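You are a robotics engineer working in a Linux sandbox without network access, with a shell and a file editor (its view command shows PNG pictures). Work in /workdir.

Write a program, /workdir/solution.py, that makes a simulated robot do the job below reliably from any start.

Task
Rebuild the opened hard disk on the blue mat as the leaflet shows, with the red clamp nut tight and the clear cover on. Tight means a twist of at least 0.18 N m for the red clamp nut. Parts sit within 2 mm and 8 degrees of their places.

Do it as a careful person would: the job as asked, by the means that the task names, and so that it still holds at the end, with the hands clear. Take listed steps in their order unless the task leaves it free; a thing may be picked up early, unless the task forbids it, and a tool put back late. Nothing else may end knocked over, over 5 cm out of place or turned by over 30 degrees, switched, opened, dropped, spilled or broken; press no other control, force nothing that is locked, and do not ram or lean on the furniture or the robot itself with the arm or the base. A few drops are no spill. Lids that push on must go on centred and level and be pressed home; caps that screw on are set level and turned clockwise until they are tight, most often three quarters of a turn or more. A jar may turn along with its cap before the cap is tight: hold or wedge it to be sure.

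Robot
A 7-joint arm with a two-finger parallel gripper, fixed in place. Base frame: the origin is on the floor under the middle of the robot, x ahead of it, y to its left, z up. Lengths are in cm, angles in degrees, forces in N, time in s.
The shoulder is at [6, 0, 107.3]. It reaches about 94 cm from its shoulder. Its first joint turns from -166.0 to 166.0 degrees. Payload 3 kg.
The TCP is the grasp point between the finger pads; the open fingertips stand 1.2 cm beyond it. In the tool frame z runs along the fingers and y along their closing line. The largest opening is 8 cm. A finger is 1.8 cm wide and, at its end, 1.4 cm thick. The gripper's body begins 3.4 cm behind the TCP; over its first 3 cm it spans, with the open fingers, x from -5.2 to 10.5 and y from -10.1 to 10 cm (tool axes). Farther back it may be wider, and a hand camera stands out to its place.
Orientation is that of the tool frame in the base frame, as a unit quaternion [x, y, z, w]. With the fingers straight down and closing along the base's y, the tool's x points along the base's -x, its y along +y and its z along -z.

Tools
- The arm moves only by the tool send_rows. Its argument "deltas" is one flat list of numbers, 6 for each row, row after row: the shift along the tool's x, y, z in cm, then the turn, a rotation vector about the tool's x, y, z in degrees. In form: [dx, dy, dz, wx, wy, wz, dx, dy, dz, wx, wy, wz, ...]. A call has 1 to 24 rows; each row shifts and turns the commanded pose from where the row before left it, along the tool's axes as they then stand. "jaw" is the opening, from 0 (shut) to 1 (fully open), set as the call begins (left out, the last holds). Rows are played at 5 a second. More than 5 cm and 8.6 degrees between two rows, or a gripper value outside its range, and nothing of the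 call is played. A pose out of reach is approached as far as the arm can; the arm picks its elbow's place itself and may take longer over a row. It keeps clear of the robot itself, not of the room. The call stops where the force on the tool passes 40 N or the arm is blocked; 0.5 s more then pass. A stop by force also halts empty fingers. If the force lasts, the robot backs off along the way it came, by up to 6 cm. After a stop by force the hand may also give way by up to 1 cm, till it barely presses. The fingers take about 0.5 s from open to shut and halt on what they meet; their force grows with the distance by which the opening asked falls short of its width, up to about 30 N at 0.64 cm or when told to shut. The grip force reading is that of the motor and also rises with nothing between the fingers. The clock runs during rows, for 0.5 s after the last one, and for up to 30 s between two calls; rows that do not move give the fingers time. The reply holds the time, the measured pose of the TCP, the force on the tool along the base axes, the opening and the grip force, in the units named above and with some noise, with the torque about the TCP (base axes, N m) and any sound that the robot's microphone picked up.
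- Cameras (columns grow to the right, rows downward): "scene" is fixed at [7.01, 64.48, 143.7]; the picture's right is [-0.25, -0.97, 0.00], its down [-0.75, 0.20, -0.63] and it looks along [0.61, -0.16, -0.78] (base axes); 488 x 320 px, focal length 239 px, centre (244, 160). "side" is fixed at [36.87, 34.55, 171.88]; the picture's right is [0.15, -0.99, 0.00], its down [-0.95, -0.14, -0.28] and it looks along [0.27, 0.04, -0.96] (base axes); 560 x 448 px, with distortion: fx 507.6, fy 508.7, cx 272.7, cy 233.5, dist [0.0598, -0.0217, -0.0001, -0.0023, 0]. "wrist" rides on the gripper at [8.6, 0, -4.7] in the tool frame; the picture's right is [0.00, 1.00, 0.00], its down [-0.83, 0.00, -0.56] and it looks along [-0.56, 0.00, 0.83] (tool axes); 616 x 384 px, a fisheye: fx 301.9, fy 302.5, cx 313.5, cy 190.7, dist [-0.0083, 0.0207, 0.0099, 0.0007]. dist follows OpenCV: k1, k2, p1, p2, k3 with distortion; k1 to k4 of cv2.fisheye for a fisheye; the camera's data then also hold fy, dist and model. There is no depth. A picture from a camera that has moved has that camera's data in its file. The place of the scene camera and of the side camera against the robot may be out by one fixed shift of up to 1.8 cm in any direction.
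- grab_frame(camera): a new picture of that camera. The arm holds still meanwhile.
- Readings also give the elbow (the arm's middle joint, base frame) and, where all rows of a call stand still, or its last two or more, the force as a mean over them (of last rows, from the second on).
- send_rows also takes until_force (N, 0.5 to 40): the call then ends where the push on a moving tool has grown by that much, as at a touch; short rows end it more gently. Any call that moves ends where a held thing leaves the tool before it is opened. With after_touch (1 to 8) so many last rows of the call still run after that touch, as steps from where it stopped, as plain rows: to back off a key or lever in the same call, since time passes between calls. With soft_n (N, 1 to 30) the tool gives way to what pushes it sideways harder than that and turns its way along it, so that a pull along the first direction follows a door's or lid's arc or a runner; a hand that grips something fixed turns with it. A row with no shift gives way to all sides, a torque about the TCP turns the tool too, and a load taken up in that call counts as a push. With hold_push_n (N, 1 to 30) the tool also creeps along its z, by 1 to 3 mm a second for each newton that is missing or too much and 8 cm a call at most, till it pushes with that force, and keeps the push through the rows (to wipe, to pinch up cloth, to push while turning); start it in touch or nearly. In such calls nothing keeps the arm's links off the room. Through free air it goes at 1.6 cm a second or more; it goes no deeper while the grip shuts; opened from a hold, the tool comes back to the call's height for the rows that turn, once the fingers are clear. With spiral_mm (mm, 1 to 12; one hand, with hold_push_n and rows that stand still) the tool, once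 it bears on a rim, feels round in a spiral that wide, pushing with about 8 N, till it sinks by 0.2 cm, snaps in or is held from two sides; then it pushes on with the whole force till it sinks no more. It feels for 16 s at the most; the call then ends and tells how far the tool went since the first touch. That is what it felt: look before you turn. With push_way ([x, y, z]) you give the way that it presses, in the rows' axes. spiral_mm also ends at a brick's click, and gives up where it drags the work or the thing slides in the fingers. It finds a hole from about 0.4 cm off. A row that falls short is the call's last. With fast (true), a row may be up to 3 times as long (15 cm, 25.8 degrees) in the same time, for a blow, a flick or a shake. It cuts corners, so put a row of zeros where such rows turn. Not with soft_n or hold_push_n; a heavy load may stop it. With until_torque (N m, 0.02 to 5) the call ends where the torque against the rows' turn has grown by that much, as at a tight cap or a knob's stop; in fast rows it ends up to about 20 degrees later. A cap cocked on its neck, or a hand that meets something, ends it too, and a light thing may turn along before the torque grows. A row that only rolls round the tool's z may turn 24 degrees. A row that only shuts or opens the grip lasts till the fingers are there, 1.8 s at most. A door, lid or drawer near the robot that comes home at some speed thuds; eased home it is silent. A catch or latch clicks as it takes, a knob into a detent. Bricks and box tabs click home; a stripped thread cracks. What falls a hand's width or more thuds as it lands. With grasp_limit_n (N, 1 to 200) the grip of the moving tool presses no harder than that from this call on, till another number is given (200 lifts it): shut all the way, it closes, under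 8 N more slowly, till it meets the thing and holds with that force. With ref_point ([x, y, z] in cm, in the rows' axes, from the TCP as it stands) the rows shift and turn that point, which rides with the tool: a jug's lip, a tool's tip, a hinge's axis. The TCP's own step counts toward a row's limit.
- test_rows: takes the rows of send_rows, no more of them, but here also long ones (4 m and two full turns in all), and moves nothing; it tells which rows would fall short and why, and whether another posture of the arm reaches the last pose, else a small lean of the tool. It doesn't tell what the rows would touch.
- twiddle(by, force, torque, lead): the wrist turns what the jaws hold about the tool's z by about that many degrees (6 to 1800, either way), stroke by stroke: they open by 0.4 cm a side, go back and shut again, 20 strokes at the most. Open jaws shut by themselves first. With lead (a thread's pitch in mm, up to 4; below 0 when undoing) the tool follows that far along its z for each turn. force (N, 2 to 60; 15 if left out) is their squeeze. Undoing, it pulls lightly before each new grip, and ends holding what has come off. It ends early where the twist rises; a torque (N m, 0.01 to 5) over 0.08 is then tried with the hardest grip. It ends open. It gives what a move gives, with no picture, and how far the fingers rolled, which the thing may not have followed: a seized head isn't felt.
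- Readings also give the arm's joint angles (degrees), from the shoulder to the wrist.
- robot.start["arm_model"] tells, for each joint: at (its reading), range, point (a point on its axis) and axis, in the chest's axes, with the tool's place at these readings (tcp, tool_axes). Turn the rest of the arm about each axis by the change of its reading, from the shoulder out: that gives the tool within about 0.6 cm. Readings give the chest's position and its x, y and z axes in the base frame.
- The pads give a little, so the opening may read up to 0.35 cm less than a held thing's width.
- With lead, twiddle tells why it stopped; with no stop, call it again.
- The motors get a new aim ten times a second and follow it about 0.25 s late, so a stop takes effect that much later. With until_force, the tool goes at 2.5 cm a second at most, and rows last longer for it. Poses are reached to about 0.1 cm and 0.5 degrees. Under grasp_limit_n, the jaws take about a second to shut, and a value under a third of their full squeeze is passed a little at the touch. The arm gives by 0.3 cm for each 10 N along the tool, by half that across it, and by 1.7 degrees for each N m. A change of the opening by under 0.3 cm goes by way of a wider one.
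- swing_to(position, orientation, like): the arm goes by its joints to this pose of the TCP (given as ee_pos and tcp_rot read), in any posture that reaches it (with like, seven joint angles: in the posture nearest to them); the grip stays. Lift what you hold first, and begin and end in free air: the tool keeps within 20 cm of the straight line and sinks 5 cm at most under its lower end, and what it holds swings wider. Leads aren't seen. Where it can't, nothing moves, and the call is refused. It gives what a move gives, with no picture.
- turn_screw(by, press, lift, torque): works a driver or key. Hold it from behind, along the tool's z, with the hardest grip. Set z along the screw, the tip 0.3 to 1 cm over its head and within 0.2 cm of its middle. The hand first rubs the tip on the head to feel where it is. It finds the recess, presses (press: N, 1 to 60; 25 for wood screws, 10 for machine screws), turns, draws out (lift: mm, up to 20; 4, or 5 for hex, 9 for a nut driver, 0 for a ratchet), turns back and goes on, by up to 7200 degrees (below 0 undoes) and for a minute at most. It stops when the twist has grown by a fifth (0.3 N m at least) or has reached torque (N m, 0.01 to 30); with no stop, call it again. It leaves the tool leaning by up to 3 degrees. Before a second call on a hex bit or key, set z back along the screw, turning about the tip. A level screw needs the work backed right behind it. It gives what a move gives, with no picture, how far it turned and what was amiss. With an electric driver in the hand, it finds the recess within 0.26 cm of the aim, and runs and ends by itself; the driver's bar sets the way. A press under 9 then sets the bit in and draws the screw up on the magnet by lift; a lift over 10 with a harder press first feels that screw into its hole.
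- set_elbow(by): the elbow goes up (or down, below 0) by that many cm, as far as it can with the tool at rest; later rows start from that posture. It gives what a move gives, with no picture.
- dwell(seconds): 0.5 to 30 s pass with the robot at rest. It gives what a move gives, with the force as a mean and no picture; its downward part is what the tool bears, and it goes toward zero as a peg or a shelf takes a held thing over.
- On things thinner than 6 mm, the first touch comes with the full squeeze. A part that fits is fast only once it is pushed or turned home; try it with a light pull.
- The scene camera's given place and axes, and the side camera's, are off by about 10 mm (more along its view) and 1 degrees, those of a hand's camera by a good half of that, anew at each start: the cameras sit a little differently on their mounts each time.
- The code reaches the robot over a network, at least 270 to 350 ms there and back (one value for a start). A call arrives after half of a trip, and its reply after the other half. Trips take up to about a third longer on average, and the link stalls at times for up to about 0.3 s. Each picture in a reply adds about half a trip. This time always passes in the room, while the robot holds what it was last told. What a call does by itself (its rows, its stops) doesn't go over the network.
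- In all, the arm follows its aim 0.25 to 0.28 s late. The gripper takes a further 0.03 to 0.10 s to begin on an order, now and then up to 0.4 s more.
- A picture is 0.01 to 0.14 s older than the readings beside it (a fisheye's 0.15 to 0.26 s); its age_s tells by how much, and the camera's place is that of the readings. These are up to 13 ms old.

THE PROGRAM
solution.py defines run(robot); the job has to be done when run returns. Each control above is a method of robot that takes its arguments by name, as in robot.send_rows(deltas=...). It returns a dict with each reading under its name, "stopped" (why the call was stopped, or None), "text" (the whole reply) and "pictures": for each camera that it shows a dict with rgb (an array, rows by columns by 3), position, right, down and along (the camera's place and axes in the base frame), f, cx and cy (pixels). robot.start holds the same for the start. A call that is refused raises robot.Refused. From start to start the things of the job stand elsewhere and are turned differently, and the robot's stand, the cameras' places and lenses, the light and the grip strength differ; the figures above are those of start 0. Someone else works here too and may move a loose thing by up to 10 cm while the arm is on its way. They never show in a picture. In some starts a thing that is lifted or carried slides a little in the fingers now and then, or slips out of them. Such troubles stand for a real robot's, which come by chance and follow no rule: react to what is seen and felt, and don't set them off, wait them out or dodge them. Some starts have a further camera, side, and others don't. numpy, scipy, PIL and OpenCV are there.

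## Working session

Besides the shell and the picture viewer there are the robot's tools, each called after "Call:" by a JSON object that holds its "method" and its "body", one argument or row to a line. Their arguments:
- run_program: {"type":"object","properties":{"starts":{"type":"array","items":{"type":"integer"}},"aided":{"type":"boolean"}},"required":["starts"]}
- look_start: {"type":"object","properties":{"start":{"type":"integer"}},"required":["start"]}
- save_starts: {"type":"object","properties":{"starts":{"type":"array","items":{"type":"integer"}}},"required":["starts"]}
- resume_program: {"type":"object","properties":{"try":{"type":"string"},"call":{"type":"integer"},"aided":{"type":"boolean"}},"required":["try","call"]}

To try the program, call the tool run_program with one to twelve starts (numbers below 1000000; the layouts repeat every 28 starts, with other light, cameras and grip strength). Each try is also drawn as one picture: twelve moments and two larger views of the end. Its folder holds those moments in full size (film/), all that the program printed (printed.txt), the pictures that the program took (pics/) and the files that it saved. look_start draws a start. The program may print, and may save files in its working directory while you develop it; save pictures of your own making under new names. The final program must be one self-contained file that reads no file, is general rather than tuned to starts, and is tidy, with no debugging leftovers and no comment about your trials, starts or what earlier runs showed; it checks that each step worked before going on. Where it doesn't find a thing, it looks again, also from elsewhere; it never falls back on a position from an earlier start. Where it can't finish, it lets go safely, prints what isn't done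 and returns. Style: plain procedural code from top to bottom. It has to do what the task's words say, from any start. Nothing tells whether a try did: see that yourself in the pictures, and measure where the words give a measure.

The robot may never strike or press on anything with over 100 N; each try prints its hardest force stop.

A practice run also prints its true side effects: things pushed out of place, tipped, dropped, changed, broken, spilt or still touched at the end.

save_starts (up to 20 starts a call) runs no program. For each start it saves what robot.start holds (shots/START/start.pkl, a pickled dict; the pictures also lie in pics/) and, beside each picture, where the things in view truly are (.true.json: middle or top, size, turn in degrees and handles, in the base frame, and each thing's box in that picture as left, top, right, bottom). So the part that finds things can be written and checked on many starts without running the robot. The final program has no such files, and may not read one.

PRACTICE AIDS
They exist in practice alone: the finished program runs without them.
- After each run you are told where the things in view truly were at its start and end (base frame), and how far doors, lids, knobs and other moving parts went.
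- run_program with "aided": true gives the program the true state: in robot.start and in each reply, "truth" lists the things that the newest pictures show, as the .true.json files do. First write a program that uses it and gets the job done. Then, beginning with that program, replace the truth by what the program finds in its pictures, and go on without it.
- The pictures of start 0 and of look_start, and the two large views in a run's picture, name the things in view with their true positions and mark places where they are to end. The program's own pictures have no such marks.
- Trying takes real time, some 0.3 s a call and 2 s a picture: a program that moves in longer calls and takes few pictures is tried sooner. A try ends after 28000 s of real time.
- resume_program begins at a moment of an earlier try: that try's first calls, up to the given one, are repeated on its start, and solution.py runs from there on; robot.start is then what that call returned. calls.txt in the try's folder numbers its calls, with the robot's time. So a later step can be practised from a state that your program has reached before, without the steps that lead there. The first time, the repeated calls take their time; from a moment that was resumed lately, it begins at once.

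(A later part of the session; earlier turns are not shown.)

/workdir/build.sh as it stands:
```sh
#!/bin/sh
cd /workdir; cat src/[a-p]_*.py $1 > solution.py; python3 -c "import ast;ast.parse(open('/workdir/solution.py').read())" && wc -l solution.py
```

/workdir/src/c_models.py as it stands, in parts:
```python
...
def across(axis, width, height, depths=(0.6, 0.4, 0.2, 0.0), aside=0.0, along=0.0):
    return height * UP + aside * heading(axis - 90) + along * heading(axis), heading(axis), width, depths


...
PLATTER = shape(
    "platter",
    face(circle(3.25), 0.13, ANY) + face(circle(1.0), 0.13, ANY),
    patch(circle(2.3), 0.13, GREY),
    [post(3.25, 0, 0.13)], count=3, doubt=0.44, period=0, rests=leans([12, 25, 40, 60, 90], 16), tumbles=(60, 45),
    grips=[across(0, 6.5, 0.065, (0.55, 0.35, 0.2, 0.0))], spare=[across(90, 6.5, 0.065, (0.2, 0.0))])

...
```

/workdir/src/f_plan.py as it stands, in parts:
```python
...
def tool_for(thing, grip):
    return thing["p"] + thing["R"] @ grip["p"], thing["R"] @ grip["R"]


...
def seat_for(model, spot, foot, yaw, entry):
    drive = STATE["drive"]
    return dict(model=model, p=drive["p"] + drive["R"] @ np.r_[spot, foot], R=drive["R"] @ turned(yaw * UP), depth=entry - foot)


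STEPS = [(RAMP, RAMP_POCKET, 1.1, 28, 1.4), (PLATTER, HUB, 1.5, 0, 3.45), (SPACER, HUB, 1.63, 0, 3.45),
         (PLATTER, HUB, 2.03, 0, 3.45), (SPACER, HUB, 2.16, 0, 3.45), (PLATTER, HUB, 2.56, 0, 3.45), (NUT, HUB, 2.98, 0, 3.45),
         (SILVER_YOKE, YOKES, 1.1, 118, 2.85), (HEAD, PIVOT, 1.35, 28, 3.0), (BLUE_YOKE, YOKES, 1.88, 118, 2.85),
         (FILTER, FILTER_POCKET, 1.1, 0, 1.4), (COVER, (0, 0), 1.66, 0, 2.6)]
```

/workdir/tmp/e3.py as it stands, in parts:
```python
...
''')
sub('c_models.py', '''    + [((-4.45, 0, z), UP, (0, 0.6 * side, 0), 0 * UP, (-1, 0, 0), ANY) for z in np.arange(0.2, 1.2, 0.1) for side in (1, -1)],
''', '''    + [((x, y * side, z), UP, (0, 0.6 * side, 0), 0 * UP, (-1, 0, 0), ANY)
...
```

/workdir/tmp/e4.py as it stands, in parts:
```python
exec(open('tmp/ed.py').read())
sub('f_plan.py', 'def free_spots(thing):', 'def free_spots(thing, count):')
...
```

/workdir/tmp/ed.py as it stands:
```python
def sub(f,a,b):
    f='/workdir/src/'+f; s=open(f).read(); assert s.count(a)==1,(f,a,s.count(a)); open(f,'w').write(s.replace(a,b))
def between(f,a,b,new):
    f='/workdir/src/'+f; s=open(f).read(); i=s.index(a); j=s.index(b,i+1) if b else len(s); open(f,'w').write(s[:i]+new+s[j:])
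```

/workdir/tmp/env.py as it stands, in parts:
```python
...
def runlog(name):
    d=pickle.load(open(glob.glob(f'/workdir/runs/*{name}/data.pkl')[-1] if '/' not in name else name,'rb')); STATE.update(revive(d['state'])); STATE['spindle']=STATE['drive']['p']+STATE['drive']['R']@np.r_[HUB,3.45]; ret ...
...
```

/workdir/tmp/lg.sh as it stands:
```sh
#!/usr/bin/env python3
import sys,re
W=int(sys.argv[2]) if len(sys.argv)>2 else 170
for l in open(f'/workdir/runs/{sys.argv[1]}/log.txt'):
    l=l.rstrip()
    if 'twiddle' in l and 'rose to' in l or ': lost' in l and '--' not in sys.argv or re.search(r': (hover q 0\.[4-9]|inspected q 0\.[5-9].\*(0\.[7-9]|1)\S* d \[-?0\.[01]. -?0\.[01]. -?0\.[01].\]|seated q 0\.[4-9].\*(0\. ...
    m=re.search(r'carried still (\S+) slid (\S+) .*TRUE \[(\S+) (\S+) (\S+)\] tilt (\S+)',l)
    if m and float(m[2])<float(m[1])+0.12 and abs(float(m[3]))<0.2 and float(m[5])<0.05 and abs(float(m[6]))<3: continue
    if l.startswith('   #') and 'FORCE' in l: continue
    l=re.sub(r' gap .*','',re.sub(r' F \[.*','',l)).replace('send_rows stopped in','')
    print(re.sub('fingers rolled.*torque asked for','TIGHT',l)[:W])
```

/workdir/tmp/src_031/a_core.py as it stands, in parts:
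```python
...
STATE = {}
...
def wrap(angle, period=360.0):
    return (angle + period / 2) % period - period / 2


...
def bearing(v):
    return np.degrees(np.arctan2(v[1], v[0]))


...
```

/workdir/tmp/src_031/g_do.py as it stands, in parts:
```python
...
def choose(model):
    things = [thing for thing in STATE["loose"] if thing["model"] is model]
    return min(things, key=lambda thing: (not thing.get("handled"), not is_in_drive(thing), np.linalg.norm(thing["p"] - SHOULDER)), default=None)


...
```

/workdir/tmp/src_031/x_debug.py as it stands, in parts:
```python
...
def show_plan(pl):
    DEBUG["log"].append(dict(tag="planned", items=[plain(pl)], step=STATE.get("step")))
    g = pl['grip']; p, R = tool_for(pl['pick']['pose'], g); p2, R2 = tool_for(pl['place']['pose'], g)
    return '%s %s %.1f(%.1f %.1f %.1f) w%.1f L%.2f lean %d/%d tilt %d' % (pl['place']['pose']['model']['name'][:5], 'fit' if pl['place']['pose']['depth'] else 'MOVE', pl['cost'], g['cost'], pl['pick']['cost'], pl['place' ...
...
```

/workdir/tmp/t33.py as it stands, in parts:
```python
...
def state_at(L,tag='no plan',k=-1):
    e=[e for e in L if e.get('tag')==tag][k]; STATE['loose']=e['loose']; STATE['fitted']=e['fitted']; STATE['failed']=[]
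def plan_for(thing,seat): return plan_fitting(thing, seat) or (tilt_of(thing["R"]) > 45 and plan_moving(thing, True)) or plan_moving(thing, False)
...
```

```bash
cd /workdir; cp -r src tmp/src_033; python3 - <<'E'
exec(open('tmp/ed.py').read())
sub('c_models.py','across(0, 6.5, 0.065, (0.55, 0.35, 0.2, 0.0))','across(0, 6.5, 0.065, (0.3, 0.15, 0.0))')
E
cat > tmp/t66.py <<'E'
exec(open('/workdir/tmp/t33.py').read().split("if __name__")[0])
for run in sorted(glob.glob('runs/03[01]_*')):
    L=runlog(run[5:]); D=STATE['drive']; seen=set()
    for k in range(len([e for e in L if e.get('tag')=='plan'])):
        state_at(L,'plan',k); n=len(STATE['fitted'])
        if n in (1,3,5) and n not in seen:
            seen.add(n); th=choose(PLATTER); t0=time.time(); pl=plan_for(th,seat_for(*STEPS[n]))
            p,R=tool_for(pl['place']['pose'],pl['grip'])
            print(run[-3:],n,show_plan(pl),'line %.1f'%wrap(bearing(D['R'].T@R[:,1]),180),'open',pl['place']['opening'],'depth %.2f'%(1.2+(pl['grip']['p']-PLATTER['grips'][0][0])@pl['grip']['R'][:,2]),'%.1fs'%(time.time()-t0),flush=True)
E
python3 tmp/t66.py
```

```text
227 1 platt fit 1.2(0.0 0.0 1.2) w6.5 L0.15 lean 0/0 tilt 0 line 48.7 open 7.4 depth 0.30 1.9s
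227 3 platt fit 0.0(0.0 0.0 0.0) w6.5 L0.00 lean 0/0 tilt 0 line 48.7 open 7.4 depth 0.30 0.2s
227 5 platt fit 0.0(0.0 0.0 0.0) w6.5 L0.00 lean 0/0 tilt 0 line 45.0 open 7.4 depth 0.30 0.2s
237 1 platt fit 1.2(0.0 0.0 1.2) w6.5 L0.15 lean 0/0 tilt 0 line 48.7 open 7.4 depth 0.30 1.9s
237 3 platt fit 0.0(0.0 0.0 0.0) w6.5 L0.00 lean 0/0 tilt 0 line 48.7 open 7.4 depth 0.30 0.2s
237 5 platt fit 0.0(0.0 0.0 0.0) w6.5 L0.00 lean 0/0 tilt 0 line 41.2 open 7.4 depth 0.30 0.2s
238 1 platt fit 1.2(0.0 0.0 1.2) w6.5 L0.15 lean 0/0 tilt 0 line 48.7 open 7.4 depth 0.30 2.0s
238 3 platt fit 0.0(0.0 0.0 0.0) w6.5 L0.00 lean 0/0 tilt 0 line 48.7 open 7.4 depth 0.30 0.2s
238 5 platt fit 1.5(0.8 0.1 0.6) w6.5 L0.00 lean 5/5 tilt 0 line 37.5 open 7.4 depth 0.30 0.7s
242 1 platt fit 1.2(0.0 0.0 1.2) w6.5 L0.15 lean 0/0 tilt 0 line 48.7 open 7.4 depth 0.30 1.9s
242 3 platt fit 0.0(0.0 0.0 0.0) w6.5 L0.00 lean 0/0 tilt 0 line 48.7 open 7.4 depth 0.30 0.2s
242 5 platt fit 0.0(0.0 0.0 0.0) w6.5 L0.00 lean 0/0 tilt 0 line 41.2 open 7.4 depth 0.30 0.2s
245 1 platt fit 1.2(0.0 0.0 1.2) w6.5 L0.15 lean 0/0 tilt 0 line 48.7 open 7.4 depth 0.30 1.9s
245 3 platt fit 0.0(0.0 0.0 0.0) w6.5 L0.00 lean 0/0 tilt 0 line 48.7 open 7.4 depth 0.30 0.2s
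245 5 platt fit 0.0(0.0 0.0 0.0) w6.5 L0.00 lean 0/0 tilt 0 line 56.2 open 7.4 depth 0.30 0.2s
247 1 platt fit 1.2(0.0 0.0 1.2) w6.5 L0.15 lean 0/0 tilt 0 line 48.7 open 7.4 depth 0.30 1.9s
247 3 platt fit 0.1(0.0 0.0 0.1) w6.5 L0.00 lean 0/0 tilt 0 line 48.7 open 7.4 depth 0.30 0.2s
247 5 platt fit 0.0(0.0 0.0 0.0) w6.5 L0.00 lean 0/0 tilt 0 line 33.8 open 7.4 depth 0.30 0.2s
249 1 platt fit 1.2(0.0 0.0 1.2) w6.5 L0.15 lean 0/0 tilt 0 line 48.7 open 7.4 depth 0.30 2.0s
249 3 platt fit 0.1(0.0 0.0 0.1) w6.5 L0.00 lean 0/0 tilt 0 line 48.7 open 7.4 depth 0.30 0.2s
249 5 platt fit 1.4(0.8 0.0 0.6) w6.5 L0.00 lean 5/5 tilt 0 line 33.8 open 7.4 depth 0.30 1.1s
250 1 platt fit 1.2(0.0 0.0 1.2) w6.5 L0.15 lean 0/0 tilt 0 line 48.7 open 7.4 depth 0.30 1.9s
250 3 platt fit 0.1(0.0 0.0 0.1) w6.5 L0.00 lean 0/0 tilt 0 line 48.7 open 7.4 depth 0.30 0.2s
250 5 platt fit 0.0(0.0 0.0 0.0) w6.5 L0.00 lean 0/0 tilt 0 line 30.0 open 7.4 depth 0.30 0.2s
225 1 platt fit 1.2(0.0 0.0 1.2) w6.5 L0.15 lean 0/0 tilt 0 line 48.8 open 7.4 depth 0.30 1.9s
225 3 platt fit 0.0(0.0 0.0 0.0) w6.5 L0.00 lean 0/0 tilt 0 line 48.8 open 7.4 depth 0.30 0.2s
225 5 platt fit 0.0(0.0 0.0 0.0) w6.5 L0.00 lean 0/0 tilt 0 line 41.2 open 7.4 depth 0.30 0.2s
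228 1 platt fit 1.2(0.0 0.0 1.2) w6.5 L0.15 lean 0/0 tilt 0 line 48.7 open 7.4 depth 0.30 1.9s
228 3 platt fit 0.0(0.0 0.0 0.0) w6.5 L0.00 lean 0/0 tilt 0 line 48.7 open 7.4 depth 0.30 0.2s
228 5 platt fit 0.0(0.0 0.0 0.0) w6.5 L0.00 lean 0/0 tilt 0 line 41.2 open 7.4 depth 0.30 0.2s
230 1 platt fit 1.2(0.0 0.0 1.2) w6.5 L0.15 lean 0/0 tilt 0 line 48.7 open 7.4 depth 0.30 1.9s
230 3 platt fit 0.0(0.0 0.0 0.0) w6.5 L0.00 lean 0/0 tilt 0 line 48.7 open 7.4 depth 0.30 0.2s
230 5 platt fit 0.0(0.0 0.0 0.0) w6.5 L0.00 lean 0/0 tilt 0 line 37.5 open 7.4 depth 0.30 0.3s
233 1 platt fit 1.3(0.0 0.0 1.3) w6.5 L0.15 lean 0/0 tilt 0 line 48.7 open 7.4 depth 0.30 2.0s
233 3 platt fit 0.1(0.0 0.0 0.1) w6.5 L0.00 lean 0/0 tilt 0 line 48.7 open 7.4 depth 0.30 0.2s
233 5 platt fit 0.0(0.0 0.0 0.0) w6.5 L0.00 lean 0/0 tilt 0 line 15.0 open 7.4 depth 0.30 0.2s
234 1 platt fit 1.2(0.0 0.0 1.2) w6.5 L0.15 lean 0/0 tilt 0 line 48.8 open 7.4 depth 0.30 2.0s
234 3 platt fit 0.0(0.0 0.0 0.0) w6.5 L0.00 lean 0/0 tilt 0 line 48.8 open 7.4 depth 0.30 0.2s
234 5 platt fit 7.1(4.2 0.6 2.3) w6.5 L0.30 lean 25/24 tilt 0 line -18.8 open 7.4 depth 0.30 4.1s
239 1 platt fit 1.2(0.0 0.0 1.2) w6.5 L0.15 lean 0/0 tilt 0 line 48.7 open 7.4 depth 0.30 1.9s
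239 3 platt fit 0.1(0.0 0.0 0.1) w6.5 L0.00 lean 0/0 tilt 0 line 48.7 open 7.4 depth 0.30 0.2s
239 5 platt fit 0.0(0.0 0.0 0.0) w6.5 L0.00 lean 0/0 tilt 0 line 30.0 open 7.4 depth 0.30 0.2s
244 1 platt fit 1.2(0.0 0.0 1.2) w6.5 L0.15 lean 0/0 tilt 0 line 48.7 open 7.4 depth 0.30 1.9s
244 3 platt fit 0.0(0.0 0.0 0.0) w6.5 L0.00 lean 0/0 tilt 0 line 48.7 open 7.4 depth 0.30 0.2s
244 5 platt fit 0.0(0.0 0.0 0.0) w6.5 L0.00 lean 0/0 tilt 0 line 37.5 open 7.4 depth 0.30 0.2s
251 1 platt fit 1.2(0.0 0.0 1.2) w6.5 L0.15 lean 0/0 tilt 0 line 48.7 open 7.4 depth 0.30 1.9s
251 3 platt fit 0.0(0.0 0.0 0.0) w6.5 L0.00 lean 0/0 tilt 0 line 48.7 open 7.4 depth 0.30 0.2s
251 5 platt fit 1.4(0.8 0.0 0.6) w6.5 L0.00 lean 5/5 tilt 0 line 37.5 open 7.4 depth 0.30 1.2s
```

```bash
cd /workdir; ./build.sh src/x_debug.py; df -h . | tail -1; free -m | head -2
```

```text
1402 solution.py
/dev/vda        252G  6.0G   76G   8% /
               total        used        free      shared  buff/cache   available
Mem:            3984         372        2608          13        1240        3612
```

Call:
{"method": "run_program", "body": {
  "starts": [252,254,257,259,260,263,268,271],
  "aided": true
}}

```text
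start 252: the program ran to its end; ended at 792 s after 364 calls; force stops 0; side effects: none; picture: runs/034_start252/film.png
truly, at the start (base frame, cm): platter middle [46.3, 65.2, 77.3], turned -43.0 degrees; spacer ring middle [59.2, 60.3, 77.2], turned -56.0 degrees; platter middle [39.8, 58.3, 77.3], turned -43.0 degrees; spacer ring middle [54.3, 57.1, 77.2], turned -56.0 degrees; platter middle [33.3, 51.4, 77.3], turned -43.0 degrees; orange head ramp middle [60.1, 34.9, 75.9], turned -79.0 degrees; silver magnet yoke middle [63.5, 24.5, 77.1], turned -47.0 degrees; head stack middle [54.0, 32.2, 75.9], turned -15.0 degrees; blue magnet yoke middle [66.3, 21.4, 76.9], turned -47.0 degrees; white air filter middle [74.1, 40.0, 76.0], turned -91.0 degrees; clear service cover middle [81.5, 32.6, 77.3], turned -129.0 degrees; red clamp nut middle [49.4, 53.8, 77.4], turned -56.0 degrees; parts board middle [67.4, 20.2, 76.4], turned -47.0 degrees; platter board middle [39.8, 58.3, 76.4], turned -43.0 degrees; ring board middle [54.3, 57.1, 76.2], turned -56.0 degrees
truly, at the end (base frame, cm): platter middle [59.3, 47.0, 77.8], turned -62.0 degrees; spacer ring middle [59.3, 47.0, 77.6], turned -19.0 degrees; platter middle [59.3, 47.0, 77.3], turned -55.0 degrees; spacer ring middle [59.3, 47.0, 77.0], turned -64.0 degrees; platter middle [59.3, 47.0, 76.8], turned -58.0 degrees; orange head ramp middle [57.5, 43.5, 77.0], turned -17.0 degrees; silver magnet yoke middle [64.0, 41.5, 76.8], turned -17.0 degrees; head stack middle [61.2, 42.3, 77.3], turned -17.0 degrees; blue magnet yoke middle [64.0, 41.4, 77.4], turned -17.0 degrees; white air filter middle [66.5, 44.2, 77.1], turned -44.0 degrees; clear service cover middle [61.1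, 44.9, 79.0], turned -45.0 degrees; red clamp nut middle [59.3, 47.0, 78.3], turned -87.0 degrees; ring board middle [54.3, 57.1, 76.2], turned -56.0 degrees; platter board middle [39.8, 58.3, 76.4], turned -43.0 degrees; parts board middle [67.4, 20.2, 76.4], turned -47.0 degrees; leaflet middle [85.5, 63.9, 88.3], turned -41.0 degrees
All parts are fitted, the nut is tight and the cover is on.
real 1068 clock 792.0

start 254: the program ran to its end; ended at 781 s after 361 calls; force stops 0; side effects: none; picture: runs/034_start254/film.png
truly, at the start (base frame, cm): platter middle [43.7, 54.7, 77.3], turned -45.0 degrees; spacer ring middle [49.8, 44.1, 77.2], turned -57.0 degrees; platter middle [37.0, 48.0, 77.3], turned -45.0 degrees; spacer ring middle [44.9, 40.9, 77.2], turned -57.0 degrees; platter middle [30.3, 41.3, 77.3], turned -45.0 degrees; orange head ramp middle [65.8, 25.3, 75.9], turned 23.0 degrees; silver magnet yoke middle [57.3, 17.5, 77.1], turned -44.0 degrees; head stack middle [54.8, 9.4, 75.9], turned 140.0 degrees; blue magnet yoke middle [60.3, 14.6, 76.9], turned -44.0 degrees; white air filter middle [58.8, 47.7, 76.0], turned -80.0 degrees; clear service cover middle [78.3, 16.2, 77.3], turned 147.0 degrees; red clamp nut middle [40.0, 37.7, 77.4], turned -57.0 degrees; parts board middle [61.5, 13.5, 76.4], turned -44.0 degrees; ring board middle [44.9, 40.9, 76.2], turned -57.0 degrees
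truly, at the end (base frame, cm): platter middle [55.8, 36.4, 77.8], turned -70.0 degrees; spacer ring middle [55.8, 36.4, 77.6], turned -99.0 degrees; platter middle [55.8, 36.4, 77.3], turned -53.0 degrees; spacer ring middle [55.8, 36.4, 77.0], turned -65.0 degrees; platter middle [55.8, 36.4, 76.8], turned -56.0 degrees; orange head ramp middle [53.9, 32.8, 77.0], turned -17.0 degrees; silver magnet yoke middle [60.5, 30.9, 76.8], turned -17.0 degrees; head stack middle [57.7, 31.7, 77.3], turned -17.0 degrees; blue magnet yoke middle [60.5, 30.9, 77.4], turned -17.0 degrees; white air filter middle [63.0, 33.7, 77.1], turned -45.0 degrees; clear service cover middle [57.6, 34.2, 79.0], turned 135.0 degrees; red clamp nut middle [55.8, 36.4, 78.3], turned -134.0 degrees; ring board middle [44.9, 40.9, 76.2], turned -57.0 degrees; parts board middle [61.5, 13.5, 76.4], turned -44.0 degrees; platter board middle [37.0, 48.0, 76.4], turned -45.0 degrees; leaflet middle [84.5, 50.2, 88.3], turned -51.0 degrees
All parts are fitted, the nut is tight and the cover is on.
real 1193 clock 781.3

start 257: the program ran to its end; ended at 762 s after 359 calls; force stops 0; side effects: none; picture: runs/034_start257/film.png
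truly, at the start (base frame, cm): platter middle [46.8, 58.4, 77.3], turned -43.0 degrees; spacer ring middle [52.7, 50.4, 77.2], turned -31.0 degrees; platter middle [40.3, 51.5, 77.3], turned -43.0 degrees; spacer ring middle [49.7, 45.3, 77.2], turned -31.0 degrees; platter middle [33.8, 44.6, 77.3], turned -43.0 degrees; orange head ramp middle [55.4, 33.0, 75.9], turned -55.0 degrees; silver magnet yoke middle [62.7, 22.5, 77.1], turned -54.0 degrees; head stack middle [66.7, 5.7, 75.9], turned -91.0 degrees; blue magnet yoke middle [65.2, 19.1, 76.9], turned -54.0 degrees; white air filter middle [51.0, 32.8, 76.0], turned 148.0 degrees; clear service cover middle [77.5, 28.5, 77.3], turned 43.0 degrees; red clamp nut middle [46.7, 40.3, 77.4], turned -31.0 degrees; purple cache battery middle [23.0, 56.9, 77.3], turned -57.0 degrees; black fan middle [17.3, 62.6, 78.2], turned -35.0 degrees; platter board middle [40.3, 51.5, 76.4], turned -43.0 degrees; orange boot stick middle [30.6, 66.1, 78.2], turned -45.0 degrees
truly, at the end (base frame, cm): platter middle [59.3, 39.9, 77.8], turned -90.0 degrees; spacer ring middle [59.3, 40.0, 77.6], turned -65.0 degrees; platter middle [59.3, 39.9, 77.3], turned -73.0 degrees; spacer ring middle [59.4, 40.0, 77.0], turned -39.0 degrees; platter middle [59.3, 40.0, 76.8], turned -55.0 degrees; orange head ramp middle [57.4, 36.4, 77.0], turned -16.0 degrees; silver magnet yoke middle [64.0, 34.4, 76.8], turned -17.0 degrees; head stack middle [61.3, 35.2, 77.3], turned -18.0 degrees; blue magnet yoke middle [64.0, 34.4, 77.4], turned -17.0 degrees; white air filter middle [66.5, 37.2, 77.1], turned 135.0 degrees; clear service cover middle [61.2, 37.9, 79.0], turned -45.0 degrees; red clamp nut middle [59.3, 40.0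, 78.3], turned -92.0 degrees; ring board middle [49.7, 45.3, 76.2], turned -31.0 degrees; parts board middle [66.2, 17.7, 76.4], turned -54.0 degrees; platter board middle [40.3, 51.5, 76.4], turned -43.0 degrees; leaflet middle [84.1, 61.4, 88.3], turned -47.0 degrees
All parts are fitted, the nut is tight and the cover is on.
real 1140 clock 761.6

start 259: the program ran to its end; ended at 776 s after 365 calls; force stops 0; side effects: none; picture: runs/034_start259/film.png
truly, at the start (base frame, cm): platter middle [6.5, 78.9, 77.3], turned 3.0 degrees; spacer ring middle [17.1, 69.9, 77.2], turned 16.0 degrees; platter middle [7.1, 69.5, 77.3], turned 3.0 degrees; spacer ring middle [18.8, 64.2, 77.2], turned 16.0 degrees; platter middle [7.7, 60.0, 77.3], turned 3.0 degrees; orange head ramp middle [36.0, 59.9, 75.9], turned 63.0 degrees; silver magnet yoke middle [46.7, 56.9, 77.1], turned 3.0 degrees; head stack middle [59.3, 55.3, 76.5], turned -125.0 degrees; blue magnet yoke middle [50.9, 57.1, 76.9], turned 3.0 degrees; white air filter middle [29.4, 61.7, 76.0], turned 41.0 degrees; clear service cover middle [52.7, 71.2, 77.3], turned -174.0 degrees; red clamp nut middle [20.4, 58.6, 77.4], turned 16.0 degrees; ring board middle [18.8, 64.2, 76.2], turned 16.0 degrees; platter board middle [7.1, 69.5, 76.4], turned 3.0 degrees; purple cache battery middle [-9.0, 56.5, 77.3], turned -12.0 degrees
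truly, at the end (base frame, cm): platter middle [28.7, 70.2, 77.8], turned -7.0 degrees; spacer ring middle [28.7, 70.2, 77.6], turned 6.0 degrees; platter middle [28.7, 70.2, 77.3], turned 7.0 degrees; spacer ring middle [28.7, 70.2, 77.0], turned 9.0 degrees; platter middle [28.7, 70.2, 76.8], turned 7.0 degrees; orange head ramp middle [29.9, 66.3, 77.0], turned 28.0 degrees; silver magnet yoke middle [35.9, 69.6, 76.8], turned 28.0 degrees; head stack middle [33.4, 68.2, 77.3], turned 29.0 degrees; blue magnet yoke middle [36.0, 69.6, 77.4], turned -152.0 degrees; white air filter middle [35.7, 73.3, 77.1], turned 0.0 degrees; clear service cover middle [31.5, 70.0, 79.0], turned 180.0 degrees; red clamp nut middle [28.7, 70.2, 78.3], turned -32.0 degrees; ring board middle [18.8, 64.2, 76.2], turned 16.0 degrees; platter board middle [7.1, 69.5, 76.4], turned 3.0 degrees; leaflet middle [29.0, 100.1, 88.3], turned -2.0 degrees; parts board middle [52.5, 57.2, 76.4], turned 3.0 degrees
All parts are fitted, the nut is tight and the cover is on.
real 1125 clock 775.4

start 260: the program ran to its end; ended at 890 s after 421 calls; force stops 0; side effects: none; picture: runs/034_start260/film.png
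truly, at the start (base frame, cm): platter middle [37.6, 64.1, 77.3], turned -43.0 degrees; spacer ring middle [37.1, 50.8, 77.2], turned -45.0 degrees; platter middle [31.1, 57.2, 77.3], turned -43.0 degrees; spacer ring middle [32.9, 46.6, 77.2], turned -45.0 degrees; platter middle [24.6, 50.2, 77.3], turned -43.0 degrees; orange head ramp middle [57.2, 48.2, 75.9], turned 58.0 degrees; silver magnet yoke middle [51.7, 18.8, 77.1], turned -46.0 degrees; head stack middle [51.8, 40.1, 77.0], turned 107.0 degrees; blue magnet yoke middle [54.6, 15.8, 76.9], turned -46.0 degrees; white air filter middle [42.9, 19.6, 76.0], turned -131.0 degrees; clear service cover middle [65.4, 32.5, 77.3], turned -124.0 degrees; red clamp nut middle [28.8, 42.5, 77.4], turned -45.0 degrees; purple cache battery middle [12.4, 60.5, 77.3], turned -57.0 degrees; black fan middle [6.7, 66.1, 78.2], turned -35.0 degrees; orange boot stick middle [20.0, 69.7, 78.2], turned -45.0 degrees; ring board middle [32.9, 46.6, 76.2], turned -45.0 degrees
truly, at the end (base frame, cm): platter middle [48.7, 43.5, 77.8], turned 161.0 degrees; spacer ring middle [48.7, 43.5, 77.6], turned 126.0 degrees; platter middle [48.7, 43.5, 77.3], turned -64.0 degrees; spacer ring middle [48.7, 43.5, 77.0], turned -62.0 degrees; platter middle [48.7, 43.5, 76.8], turned -66.0 degrees; orange head ramp middle [46.8, 40.0, 77.0], turned -17.0 degrees; silver magnet yoke middle [53.4, 37.9, 76.8], turned -17.0 degrees; head stack middle [50.6, 38.8, 77.3], turned -17.0 degrees; blue magnet yoke middle [53.4, 37.9, 77.4], turned -17.0 degrees; white air filter middle [55.8, 40.7, 77.1], turned 135.0 degrees; clear service cover middle [50.6, 41.4, 79.0], turned -45.0 degrees; red clamp nut middle [48.7, 43.5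, 78.3], turned -102.0 degrees; ring board middle [32.9, 46.6, 76.2], turned -45.0 degrees; platter board middle [31.1, 57.2, 76.4], turned -43.0 degrees; parts board middle [55.7, 14.6, 76.4], turned -46.0 degrees; leaflet middle [65.0, 70.5, 88.3], turned -43.0 degrees
All parts are fitted, the nut is tight and the cover is on.
real 1289 clock 889.7

start 263: the program ran to its end; ended at 821 s after 372 calls; force stops 0; side effects: none; picture: runs/034_start263/film.png
truly, at the start (base frame, cm): platter middle [44.5, 62.9, 77.3], turned -45.0 degrees; spacer ring middle [55.8, 57.6, 77.2], turned -44.0 degrees; platter middle [37.8, 56.2, 77.3], turned -45.0 degrees; spacer ring middle [51.7, 53.4, 77.2], turned -44.0 degrees; platter middle [31.1, 49.5, 77.3], turned -45.0 degrees; orange head ramp middle [30.7, 40.0, 75.9], turned -141.0 degrees; silver magnet yoke middle [57.1, 25.2, 77.1], turned -49.0 degrees; head stack middle [58.8, 12.1, 76.0], turned -162.0 degrees; blue magnet yoke middle [59.8, 22.1, 76.9], turned -49.0 degrees; white air filter middle [59.2, 52.4, 76.0], turned 99.0 degrees; clear service cover middle [81.2, 25.1, 77.3], turned -117.0 degrees; red clamp nut middle [47.6, 49.2, 77.4], turned -44.0 degrees; parts board middle [60.9, 20.9, 76.4], turned -49.0 degrees; brass chip shield middle [82.9, 4.1, 76.9], turned -45.0 degrees; blue corner bumper middle [83.4, -5.7, 75.8], turned -37.0 degrees; green bridge board middle [86.5, 7.6, 77.0], turned -45.0 degrees
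truly, at the end (base frame, cm): platter middle [55.8, 43.5, 77.8], turned -91.0 degrees; spacer ring middle [55.8, 43.5, 77.6], turned -72.0 degrees; platter middle [55.8, 43.5, 77.3], turned -57.0 degrees; spacer ring middle [55.8, 43.5, 77.0], turned -52.0 degrees; platter middle [55.8, 43.5, 76.8], turned -60.0 degrees; orange head ramp middle [53.9, 39.9, 77.0], turned -17.0 degrees; silver magnet yoke middle [60.5, 37.9, 76.8], turned -17.0 degrees; head stack middle [57.7, 38.8, 77.3], turned -16.0 degrees; blue magnet yoke middle [60.5, 37.9, 77.4], turned -17.0 degrees; white air filter middle [62.9, 40.7, 77.1], turned 135.0 degrees; clear service cover middle [57.7, 41.4, 79.0], turned -45.0 degrees; red clamp nut middle [55.8, 43.5, 78.3], turned -153.0 degrees; ring board middle [51.7, 53.4, 76.2], turned -44.0 degrees; parts board middle [60.9, 20.9, 76.4], turned -49.0 degrees; platter board middle [37.8, 56.2, 76.4], turned -45.0 degrees; leaflet middle [82.9, 59.1, 88.3], turned -53.0 degrees
All parts are fitted, the nut is tight and the cover is on.
real 1221 clock 820.3

start 268: the program ran to its end; ended at 783 s after 364 calls; force stops 0; side effects: none; picture: runs/034_start268/film.png
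truly, at the start (base frame, cm): platter middle [48.1, 59.4, 77.3], turned -45.0 degrees; spacer ring middle [53.4, 47.6, 77.2], turned -45.0 degrees; platter middle [41.4, 52.7, 77.3], turned -45.0 degrees; spacer ring middle [49.2, 43.4, 77.2], turned -45.0 degrees; platter middle [34.6, 46.0, 77.3], turned -45.0 degrees; orange head ramp middle [26.8, 44.0, 75.9], turned -71.0 degrees; silver magnet yoke middle [63.6, 17.1, 77.1], turned -44.0 degrees; head stack middle [57.1, 22.2, 75.9], turned -150.0 degrees; blue magnet yoke middle [66.6, 14.2, 76.9], turned -44.0 degrees; white air filter middle [79.0, 37.4, 76.0], turned -122.0 degrees; clear service cover middle [79.7, 24.5, 77.3], turned 137.0 degrees; red clamp nut middle [45.0, 39.3, 77.4], turned -45.0 degrees; purple cache battery middle [23.0, 56.9, 77.3], turned -57.0 degrees; black fan middle [17.3, 62.6, 78.2], turned -35.0 degrees
truly, at the end (base frame, cm): platter middle [59.3, 39.9, 77.8], turned -163.0 degrees; spacer ring middle [59.4, 40.0, 77.6], turned 179.0 degrees; platter middle [59.3, 40.0, 77.3], turned -62.0 degrees; spacer ring middle [59.3, 40.0, 77.0], turned -54.0 degrees; platter middle [59.3, 39.9, 76.8], turned -53.0 degrees; orange head ramp middle [57.4, 36.4, 77.0], turned -17.0 degrees; silver magnet yoke middle [64.0, 34.4, 76.8], turned -17.0 degrees; head stack middle [61.3, 35.3, 77.3], turned -17.0 degrees; blue magnet yoke middle [64.0, 34.4, 77.4], turned -17.0 degrees; white air filter middle [66.4, 37.2, 77.1], turned -45.0 degrees; clear service cover middle [61.2, 37.9, 79.0], turned 135.0 degrees; red clamp nut middle [59.3, 40.0, 78.3], turned -106.0 degrees; ring board middle [49.2, 43.4, 76.2], turned -45.0 degrees; platter board middle [41.4, 52.7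, 76.4], turned -45.0 degrees; parts board middle [67.8, 13.1, 76.4], turned -44.0 degrees; leaflet middle [86.9, 57.5, 88.3], turned -41.0 degrees
All parts are fitted, the nut is tight and the cover is on.
real 1207 clock 782.6

start 271: the program ran to its end; ended at 859 s after 394 calls; force stops 0; side effects: none; picture: runs/034_start271/film.png
truly, at the start (base frame, cm): platter middle [41.5, 53.1, 77.3], turned -47.0 degrees; spacer ring middle [42.7, 41.6, 77.2], turned -45.0 degrees; platter middle [34.6, 46.6, 77.3], turned -47.0 degrees; spacer ring middle [38.5, 37.4, 77.2], turned -45.0 degrees; platter middle [27.7, 40.1, 77.3], turned -47.0 degrees; orange head ramp middle [54.9, 53.6, 75.9], turned 164.0 degrees; silver magnet yoke middle [62.1, 16.3, 77.1], turned -38.0 degrees; head stack middle [54.1, 8.8, 75.9], turned -80.0 degrees; blue magnet yoke middle [65.5, 13.7, 76.9], turned -38.0 degrees; white air filter middle [68.1, 24.4, 76.0], turned 90.0 degrees; clear service cover middle [82.0, 17.9, 77.3], turned 148.0 degrees; red clamp nut middle [34.3, 33.3, 77.4], turned -45.0 degrees; black fan middle [13.8, 59.0, 78.2], turned -35.0 degrees; purple cache battery middle [19.4, 53.4, 77.3], turned -57.0 degrees; orange boot stick middle [27.1, 62.6, 78.2], turned -45.0 degrees; thumb nut middle [1.8, 68.9, 76.2], turned -45.0 degrees
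truly, at the end (base frame, cm): platter middle [55.8, 36.4, 77.8], turned -50.0 degrees; spacer ring middle [55.8, 36.5, 77.6], turned -58.0 degrees; platter middle [55.8, 36.4, 77.3], turned -58.0 degrees; spacer ring middle [55.8, 36.4, 77.0], turned -57.0 degrees; platter middle [55.8, 36.4, 76.8], turned -58.0 degrees; orange head ramp middle [53.8, 32.9, 77.0], turned -17.0 degrees; silver magnet yoke middle [60.5, 30.9, 76.8], turned -17.0 degrees; head stack middle [57.7, 31.7, 77.3], turned -18.0 degrees; blue magnet yoke middle [60.5, 30.8, 77.4], turned -17.0 degrees; white air filter middle [62.9, 33.7, 77.1], turned 135.0 degrees; clear service cover middle [57.7, 34.3, 79.0], turned -45.0 degrees; red clamp nut middle [55.8, 36.4, 78.3], turned -86.0 degrees; ring board middle [38.5, 37.4, 76.2], turned -45.0 degrees; parts board middle [66.7, 12.8, 76.4], turned -38.0 degrees; leaflet middle [76.4, 58.6, 88.3], turned -43.0 degrees; platter board middle [34.6, 46.6, 76.4], turned -47.0 degrees
All parts are fitted, the nut is tight and the cover is on.
real 1217 clock 858.8
```

```bash
cd /workdir; for s in 252 254 257 259 260 263 268 271; do echo "== $s"; tmp/lg.sh 034_start$s 170; done
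```

```text
== 252
534 #230 p71 red clam: seated q 0.84*1.00 d [-0.00 0.00 -0.31] r [0 -0 0]
== 254
529 #230 p71 red clam: seated q 0.85*1.00 d [-0.00 0.01 -0.29] r [0 -0 0]
774 #360 p112 clear co: inspected q 0.46*0.99 d [0.03 -0.11 0.00] r [1 0 0]
== 257
105 #45 p19 orange r: carried still 0.71 slid 0.83 n 32 [-0.00 -0.01 -0.02] TRUE [-0.01 0.06 -0.06] tilt -0
508 #221 p71 red clam: seated q 0.82*1.00 d [-0.01 -0.01 -0.30] r [-0 -0 -0]
== 259
109 #45 p19 orange r: lowered [-0.03 0.01 -0.36] 0.20
263 #130 p43 platter: lowered [0.01 0.05 -0.62] 1.15
515 #225 p71 red clam: seated q 0.82*0.96 d [0.00 0.00 -0.33] r [0 -0 0]
== 260
92 #34 p16 orange r: plan head  MOVE 0.2(0.0 0.1 0.0) w1.6 L0.00 lean 2/0 tilt 0
163 #76 p28 orange r: lowered [0.01 0.07 -0.42] 0.22
165 #77 p28 orange r: lowered [0.01 0.00 -0.01] 0.21
582 #262 p80 red clam: seated q 0.81*1.00 d [0.02 -0.02 -0.28] r [-0 -0 0]
622 #283 p86 silver y: lowered [-0.01 0.00 -0.42] 1.19
696 #322 p99 blue yok: inspected q 0.81*1.00 TRUE [-0.1 0.1 0.2] z 76.9 tilt 0/4 d [-0.06 0.01 0.07] r [4 1 -0]
717 #332 p102 blue yok: carried still 0.91 slid 0.91 n 66 [0.00 -0.00 0.00] TRUE [-0.10 -0.10 -0.17] tilt 3
842 #400 p121 clear co: inspected q 0.48*0.95 TRUE [-0.1 0.2 0.1] z 79.0 tilt 0/4 d [0.23 0.12 0.02] r [-2 3 1]
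852 #402 p122 clear co: hover q 0.33*1.00 TRUE [-0.1 0.2 0.1] z 79.0 tilt 0/4 d [-0.01 -0.02 -0.00] r [0 0 -0]
862 #409 p124 clear co: carried still 0.70 slid 0.70 n 20 [-0.00 -0.00 -0.00] TRUE [-0.08 0.13 -0.19] tilt 3
== 263
122 #50 p19 orange r: lowered [0.00 0.00 -0.47] 0.20
552 #235 p71 red clam: seated q 0.83*0.96 d [0.01 0.01 -0.32] r [0 -0 0]
620 #271 p82 head sta: inspected q 0.84*0.99 TRUE [-0.0 -0.0 0.0] z 76.0 tilt 5/5 d [-0.00 0.00 0.03] r [-0 0 -0]
== 268
521 #223 p71 red clam: seated q 0.87*0.98 d [0.02 -0.00 -0.28] r [0 -0 0]
714 #325 p101 white fi: lowered [-0.03 -0.02 0.00] 0.39
715 #326 p101 white fi: lowered [0.02 0.00 0.00] 0.39
== 271
92 #34 p16 orange r: plan orang MOVE 0.2(0.1 0.1 0.0) w1.4 L0.00 lean 0/0 tilt 0
367 #175 p58 spacer r: carried still 0.71 slid 0.74 n 40 [-0.00 0.00 0.00] TRUE [0.10 -0.02 -0.20] tilt 3
580 #248 p78 red clam: seated q 0.83*0.89 d [0.02 -0.02 -0.26] r [-0 -0 -0]
685 #304 p94 head sta: seated q 0.66*0.90 TRUE [0.1 -0.2 0.2] z 77.3 tilt 0/0 d [-0.02 0.04 -0.02] r [-0 -0 -1]
```

View /workdir/runs/034_start260/film.png

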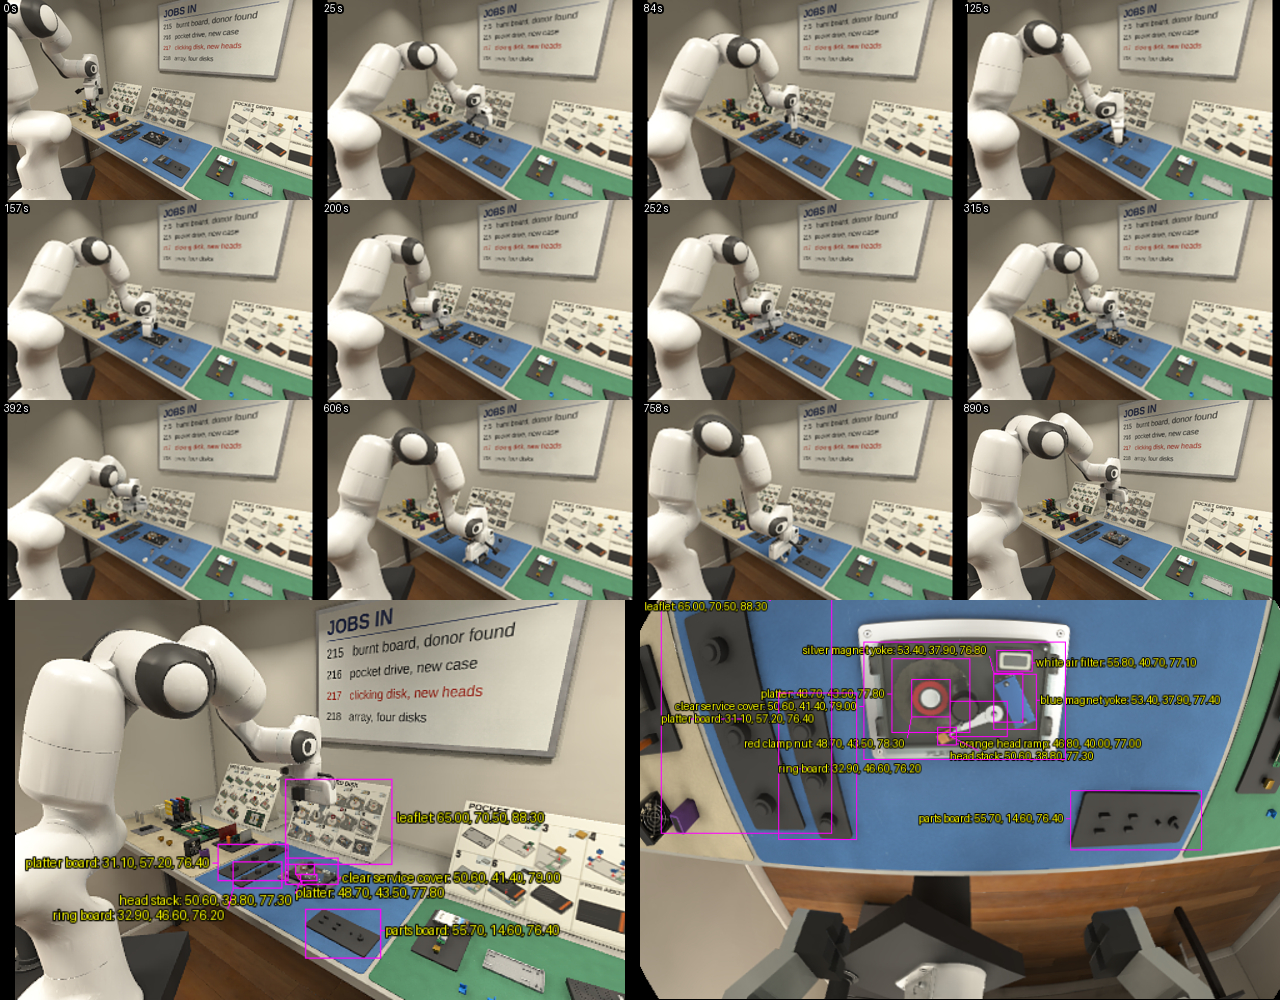

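```bash
cd /workdir; grep -c lost runs/034*/log.txt runs/030*/log.txt; grep "clear co" runs/034_start260/log.txt | cut -c1-200; grep -h "clear co: \(seated\|inspected\)" runs/03[04]*/log.txt | cut -c1-160; grep -h "blue yok" runs/034_start260/log.txt | cut -c1-200
```

```text
runs/034_start252/log.txt:0
runs/034_start254/log.txt:0
runs/034_start257/log.txt:0
runs/034_start259/log.txt:0
runs/034_start260/log.txt:0
runs/034_start263/log.txt:0
runs/034_start268/log.txt:0
runs/034_start271/log.txt:0
runs/030_start227/log.txt:0
runs/030_start237/log.txt:0
runs/030_start238/log.txt:0
runs/030_start242/log.txt:0
runs/030_start245/log.txt:0
runs/030_start247/log.txt:0
runs/030_start249/log.txt:0
runs/030_start250/log.txt:0
799 #378 p115 clear co: inspected q 0.61*0.92 d [-0.02 -0.01 -0.00] r [0 -0 0] 
799 #378 p115 clear co: plan clear fit 0.4(0.1 0.2 0.0) w2.2 L0.00 lean 0/0 tilt 0 
807 #380 p116 clear co: hover q 0.66*1.00 d [-0.01 -0.00 -0.00] r [-0 -0 -0] 
813 #384 p117 clear co: gripped TRUE [0.02 0.02 -0.07] tilt -0 gap 2.14 F [0.0 -0.5 0.4] 
819 #387 p118 clear co: carried still 0.34 slid 0.34 n 54 [0.00 -0.00 -0.00] TRUE [-0.12 0.05 -0.09] tilt -0 gap 2.14 F [0.2 0.1 -1.2] 
827 #391 p118 clear co: lowered [-0.02 0.00 -1.27] 0.04 gap 2.14 F [-0.1 0.1 0.4] 
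839 #398 p120 clear co: seated q 0.39*1.00 d [0.02 0.02 0.01] r [0 0 1] 
842 #400 p121 clear co: inspected q 0.48*0.95 TRUE [-0.1 0.2 0.1] z 79.0 tilt 0/4 d [0.23 0.12 0.02] r [-2 3 1] 
842 #400 p121 clear co: plan clear fit 0.2(0.1 0.1 0.0) w2.2 L0.00 lean 3/0 tilt 0 
852 #402 p122 clear co: hover q 0.33*1.00 TRUE [-0.1 0.2 0.1] z 79.0 tilt 0/4 d [-0.01 -0.02 -0.00] r [0 0 -0] 
857 #406 p123 clear co: gripped TRUE [-0.16 0.08 -0.11] tilt -4 gap 2.17 F [-0.1 0.1 -0.1] 
862 #409 p124 clear co: carried still 0.70 slid 0.70 n 20 [-0.00 -0.00 -0.00] TRUE [-0.08 0.13 -0.19] tilt 3 gap 2.17 F [0.3 0.2 -1.5] 
868 #411 p124 clear co: lowered [0.01 0.07 -1.18] 0.07 gap 2.13 F [-0.7 0.8 2.2] 
879 #418 p126 clear co: seated q 0.42*1.00 d [0.03 0.02 0.03] r [0 0 0] 
883 #420 p127 clear co: inspected q 0.48*0.96 d [0.02 0.03 0.02] r [0 0 0] 
814 #385 p117 clear co: inspected q 0.52*0.95 d [-0.02 -0.02 0.00] r [-0 0 -0] 
851 #404 p122 clear co: seated q 0.41*0.98 d [-0.00 -0.01 -0.04] r [-0 0 -0] 
859 #407 p123 clear co: inspected q 0.44*0.99 d [-0.00 0.01 -0.01] r [-0 0 -0] 
929 #429 p143 clear co: inspected q 0.51*0.93 d [-0.02 0.00 -0.00] r [-0 -0 -0] 
965 #447 p148 clear co: seated q 0.44*1.00 d [0.10 0.15 0.05] r [-2 2 -1] 
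972 #449 p149 clear co: inspected q 0.39*1.00 d [-0.01 0.03 0.01] r [0 0 -1] 
804 #378 p116 clear co: inspected q 0.63*1.00 d [-0.01 0.00 -0.00] r [0 0 -0] 
842 #400 p121 clear co: seated q 0.51*0.92 d [0.01 0.02 0.05] r [-0 -0 0] 
846 #402 p122 clear co: inspected q 0.49*0.95 d [0.01 0.03 0.03] r [-0 -0 -0] 
826 #396 p125 clear co: inspected q 0.67*1.00 d [-0.02 0.01 0.00] r [0 -0 -0] 
865 #418 p130 clear co: seated q 0.51*0.98 d [0.04 -0.02 0.02] r [-0 0 -0] 
869 #420 p131 clear co: inspected q 0.49*0.99 d [0.04 -0.03 0.04] r [-0 0 -0] 
828 #378 p120 clear co: inspected q 0.62*0.93 d [-0.00 0.01 -0.00] r [-0 0 -0] 
866 #399 p125 clear co: seated q 0.50*0.99 d [0.00 0.06 0.02] r [-0 0 0] 
870 #401 p126 clear co: inspected q 0.50*0.99 d [0.00 0.06 0.03] r [-0 0 -0] 
779 #372 p116 clear co: inspected q 0.58*0.99 d [-0.04 -0.00 -0.00] r [-0 0 -0] 
817 #392 p121 clear co: seated q 0.40*1.00 d [0.05 -0.01 0.05] r [-0 0 0] 
821 #394 p122 clear co: inspected q 0.45*1.00 d [0.04 0.00 0.03] r [0 0 0] 
812 #373 p119 clear co: inspected q 0.55*1.00 d [-0.02 -0.01 -0.00] r [-0 -0 0] 
853 #396 p124 clear co: seated q 0.37*0.91 d [0.02 0.04 0.05] r [-0 0 -2] 
857 #398 p125 clear co: inspected q 0.36*0.75 d [0.03 0.04 0.06] r [-0 0 -2] 
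976 #459 p134 clear co: inspected q 0.54*0.90 d [-0.01 -0.00 -0.00] r [-0 0 0] 
1013 #479 p139 clear co: seated q 0.42*0.71 d [0.03 -0.17 0.04] r [-3 -0 -0] 
1021 #482 p140 clear co: inspected q 0.38*0.74 d [0.01 0.03 0.04] r [0 -0 1] 
743 #342 p106 clear co: inspected q 0.71*0.87 d [-0.04 0.02 -0.00] r [0 -0 -0] 
782 #361 p111 clear co: seated q 0.49*1.00 d [0.08 -0.01 0.02] r [-0 2 -0] 
785 #363 p112 clear co: inspected q 0.44*0.84 d [-0.03 -0.02 0.00] r [-0 0 -0] 
728 #335 p106 clear co: inspected q 0.60*0.93 d [-0.02 0.01 0.00] r [-0 -0 0] 
767 #357 p111 clear co: seated q 0.43*0.98 d [0.02 -0.03 -0.02] r [-0 0 1] 
774 #360 p112 clear co: inspected q 0.46*0.99 d [0.03 -0.11 0.00] r [1 0 0] 
708 #331 p106 clear co: inspected q 0.59*0.89 d [-0.04 0.00 -0.00] r [0 -0 0] 
751 #356 p111 clear co: seated q 0.42*0.87 d [-0.06 0.06 -0.05] r [0 0 -1] 
755 #358 p112 clear co: inspected q 0.42*0.91 d [-0.05 0.04 0.01] r [0 0 -0] 
728 #341 p106 clear co: inspected q 0.59*1.00 d [-0.03 -0.03 -0.00] r [-0 -0 -0] 
765 #362 p111 clear co: seated q 0.53*0.89 d [-0.07 -0.08 0.05] r [-2 2 1] 
769 #364 p112 clear co: inspected q 0.49*0.84 d [-0.06 -0.07 0.04] r [-2 2 0] 
799 #378 p115 clear co: inspected q 0.61*0.92 d [-0.02 -0.01 -0.00] r [0 -0 0] 
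839 #398 p120 clear co: seated q 0.39*1.00 d [0.02 0.02 0.01] r [0 0 1] 
842 #400 p121 clear co: inspected q 0.48*0.95 TRUE [-0.1 0.2 0.1] z 79.0 tilt 0/4 d [0.23 0.12 0.02] r [-2 3 1] 
879 #418 p126 clear co: seated q 0.42*1.00 d [0.03 0.02 0.03] r [0 0 0] 
883 #420 p127 clear co: inspected q 0.48*0.96 d [0.02 0.03 0.02] r [0 0 0] 
771 #350 p106 clear co: inspected q 0.57*0.84 d [-0.02 -0.00 -0.00] r [-0 -0 0] 
809 #369 p111 clear co: seated q 0.40*0.74 d [0.04 0.06 -0.01] r [-0 0 -0] 
814 #371 p112 clear co: inspected q 0.43*0.81 d [0.04 0.06 0.01] r [-0 0 0] 
735 #338 p106 clear co: inspected q 0.66*0.95 d [-0.02 -0.02 -0.00] r [-0 0 0] 
772 #361 p111 clear co: seated q 0.39*0.78 d [-0.01 0.02 0.05] r [-0 0 -0] 
776 #363 p112 clear co: inspected q 0.43*0.85 d [-0.03 0.03 0.02] r [-0 0 -0] 
801 #366 p113 clear co: inspected q 0.51*0.91 d [-0.03 -0.00 0.01] r [-0 -0 -0] 
848 #391 p118 clear co: seated q 0.42*0.92 d [0.03 0.05 0.04] r [-0 0 1] 
852 #393 p119 clear co: inspected q 0.43*0.95 d [0.03 0.05 0.05] r [-0 0 1] 
696 #322 p99 blue yok: inspected q 0.81*1.00 TRUE [-0.1 0.1 0.2] z 76.9 tilt 0/4 d [-0.06 0.01 0.07] r [4 1 -0] 
696 #322 p99 blue yok: plan blue  fit 3.6(0.0 0.4 3.2) w4.6 L0.30 lean 4/0 tilt 0 
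706 #325 p100 blue yok: hover q 0.40*1.00 TRUE [0.0 0.1 0.2] z 76.9 tilt 0/4 d [-0.07 -0.03 0.00] r [0 -0 0] 
711 #329 p101 blue yok: gripped TRUE [-0.12 -0.04 -0.16] tilt -3 gap 4.54 F [-0.1 0.3 -0.1] 
717 #332 p102 blue yok: carried still 0.91 slid 0.91 n 66 [0.00 -0.00 0.00] TRUE [-0.10 -0.10 -0.17] tilt 3 gap 4.54 F [-0.2 0.1 -0.7] 
726 #338 p102 blue yok: lowered [-0.08 0.04 -0.86] 0.08 gap 4.54 F [0.8 1.1 -0.5] 
736 #344 p104 blue yok: seated q 0.76*0.97 d [-0.04 -0.03 0.01] r [-0 -0 0] 
```

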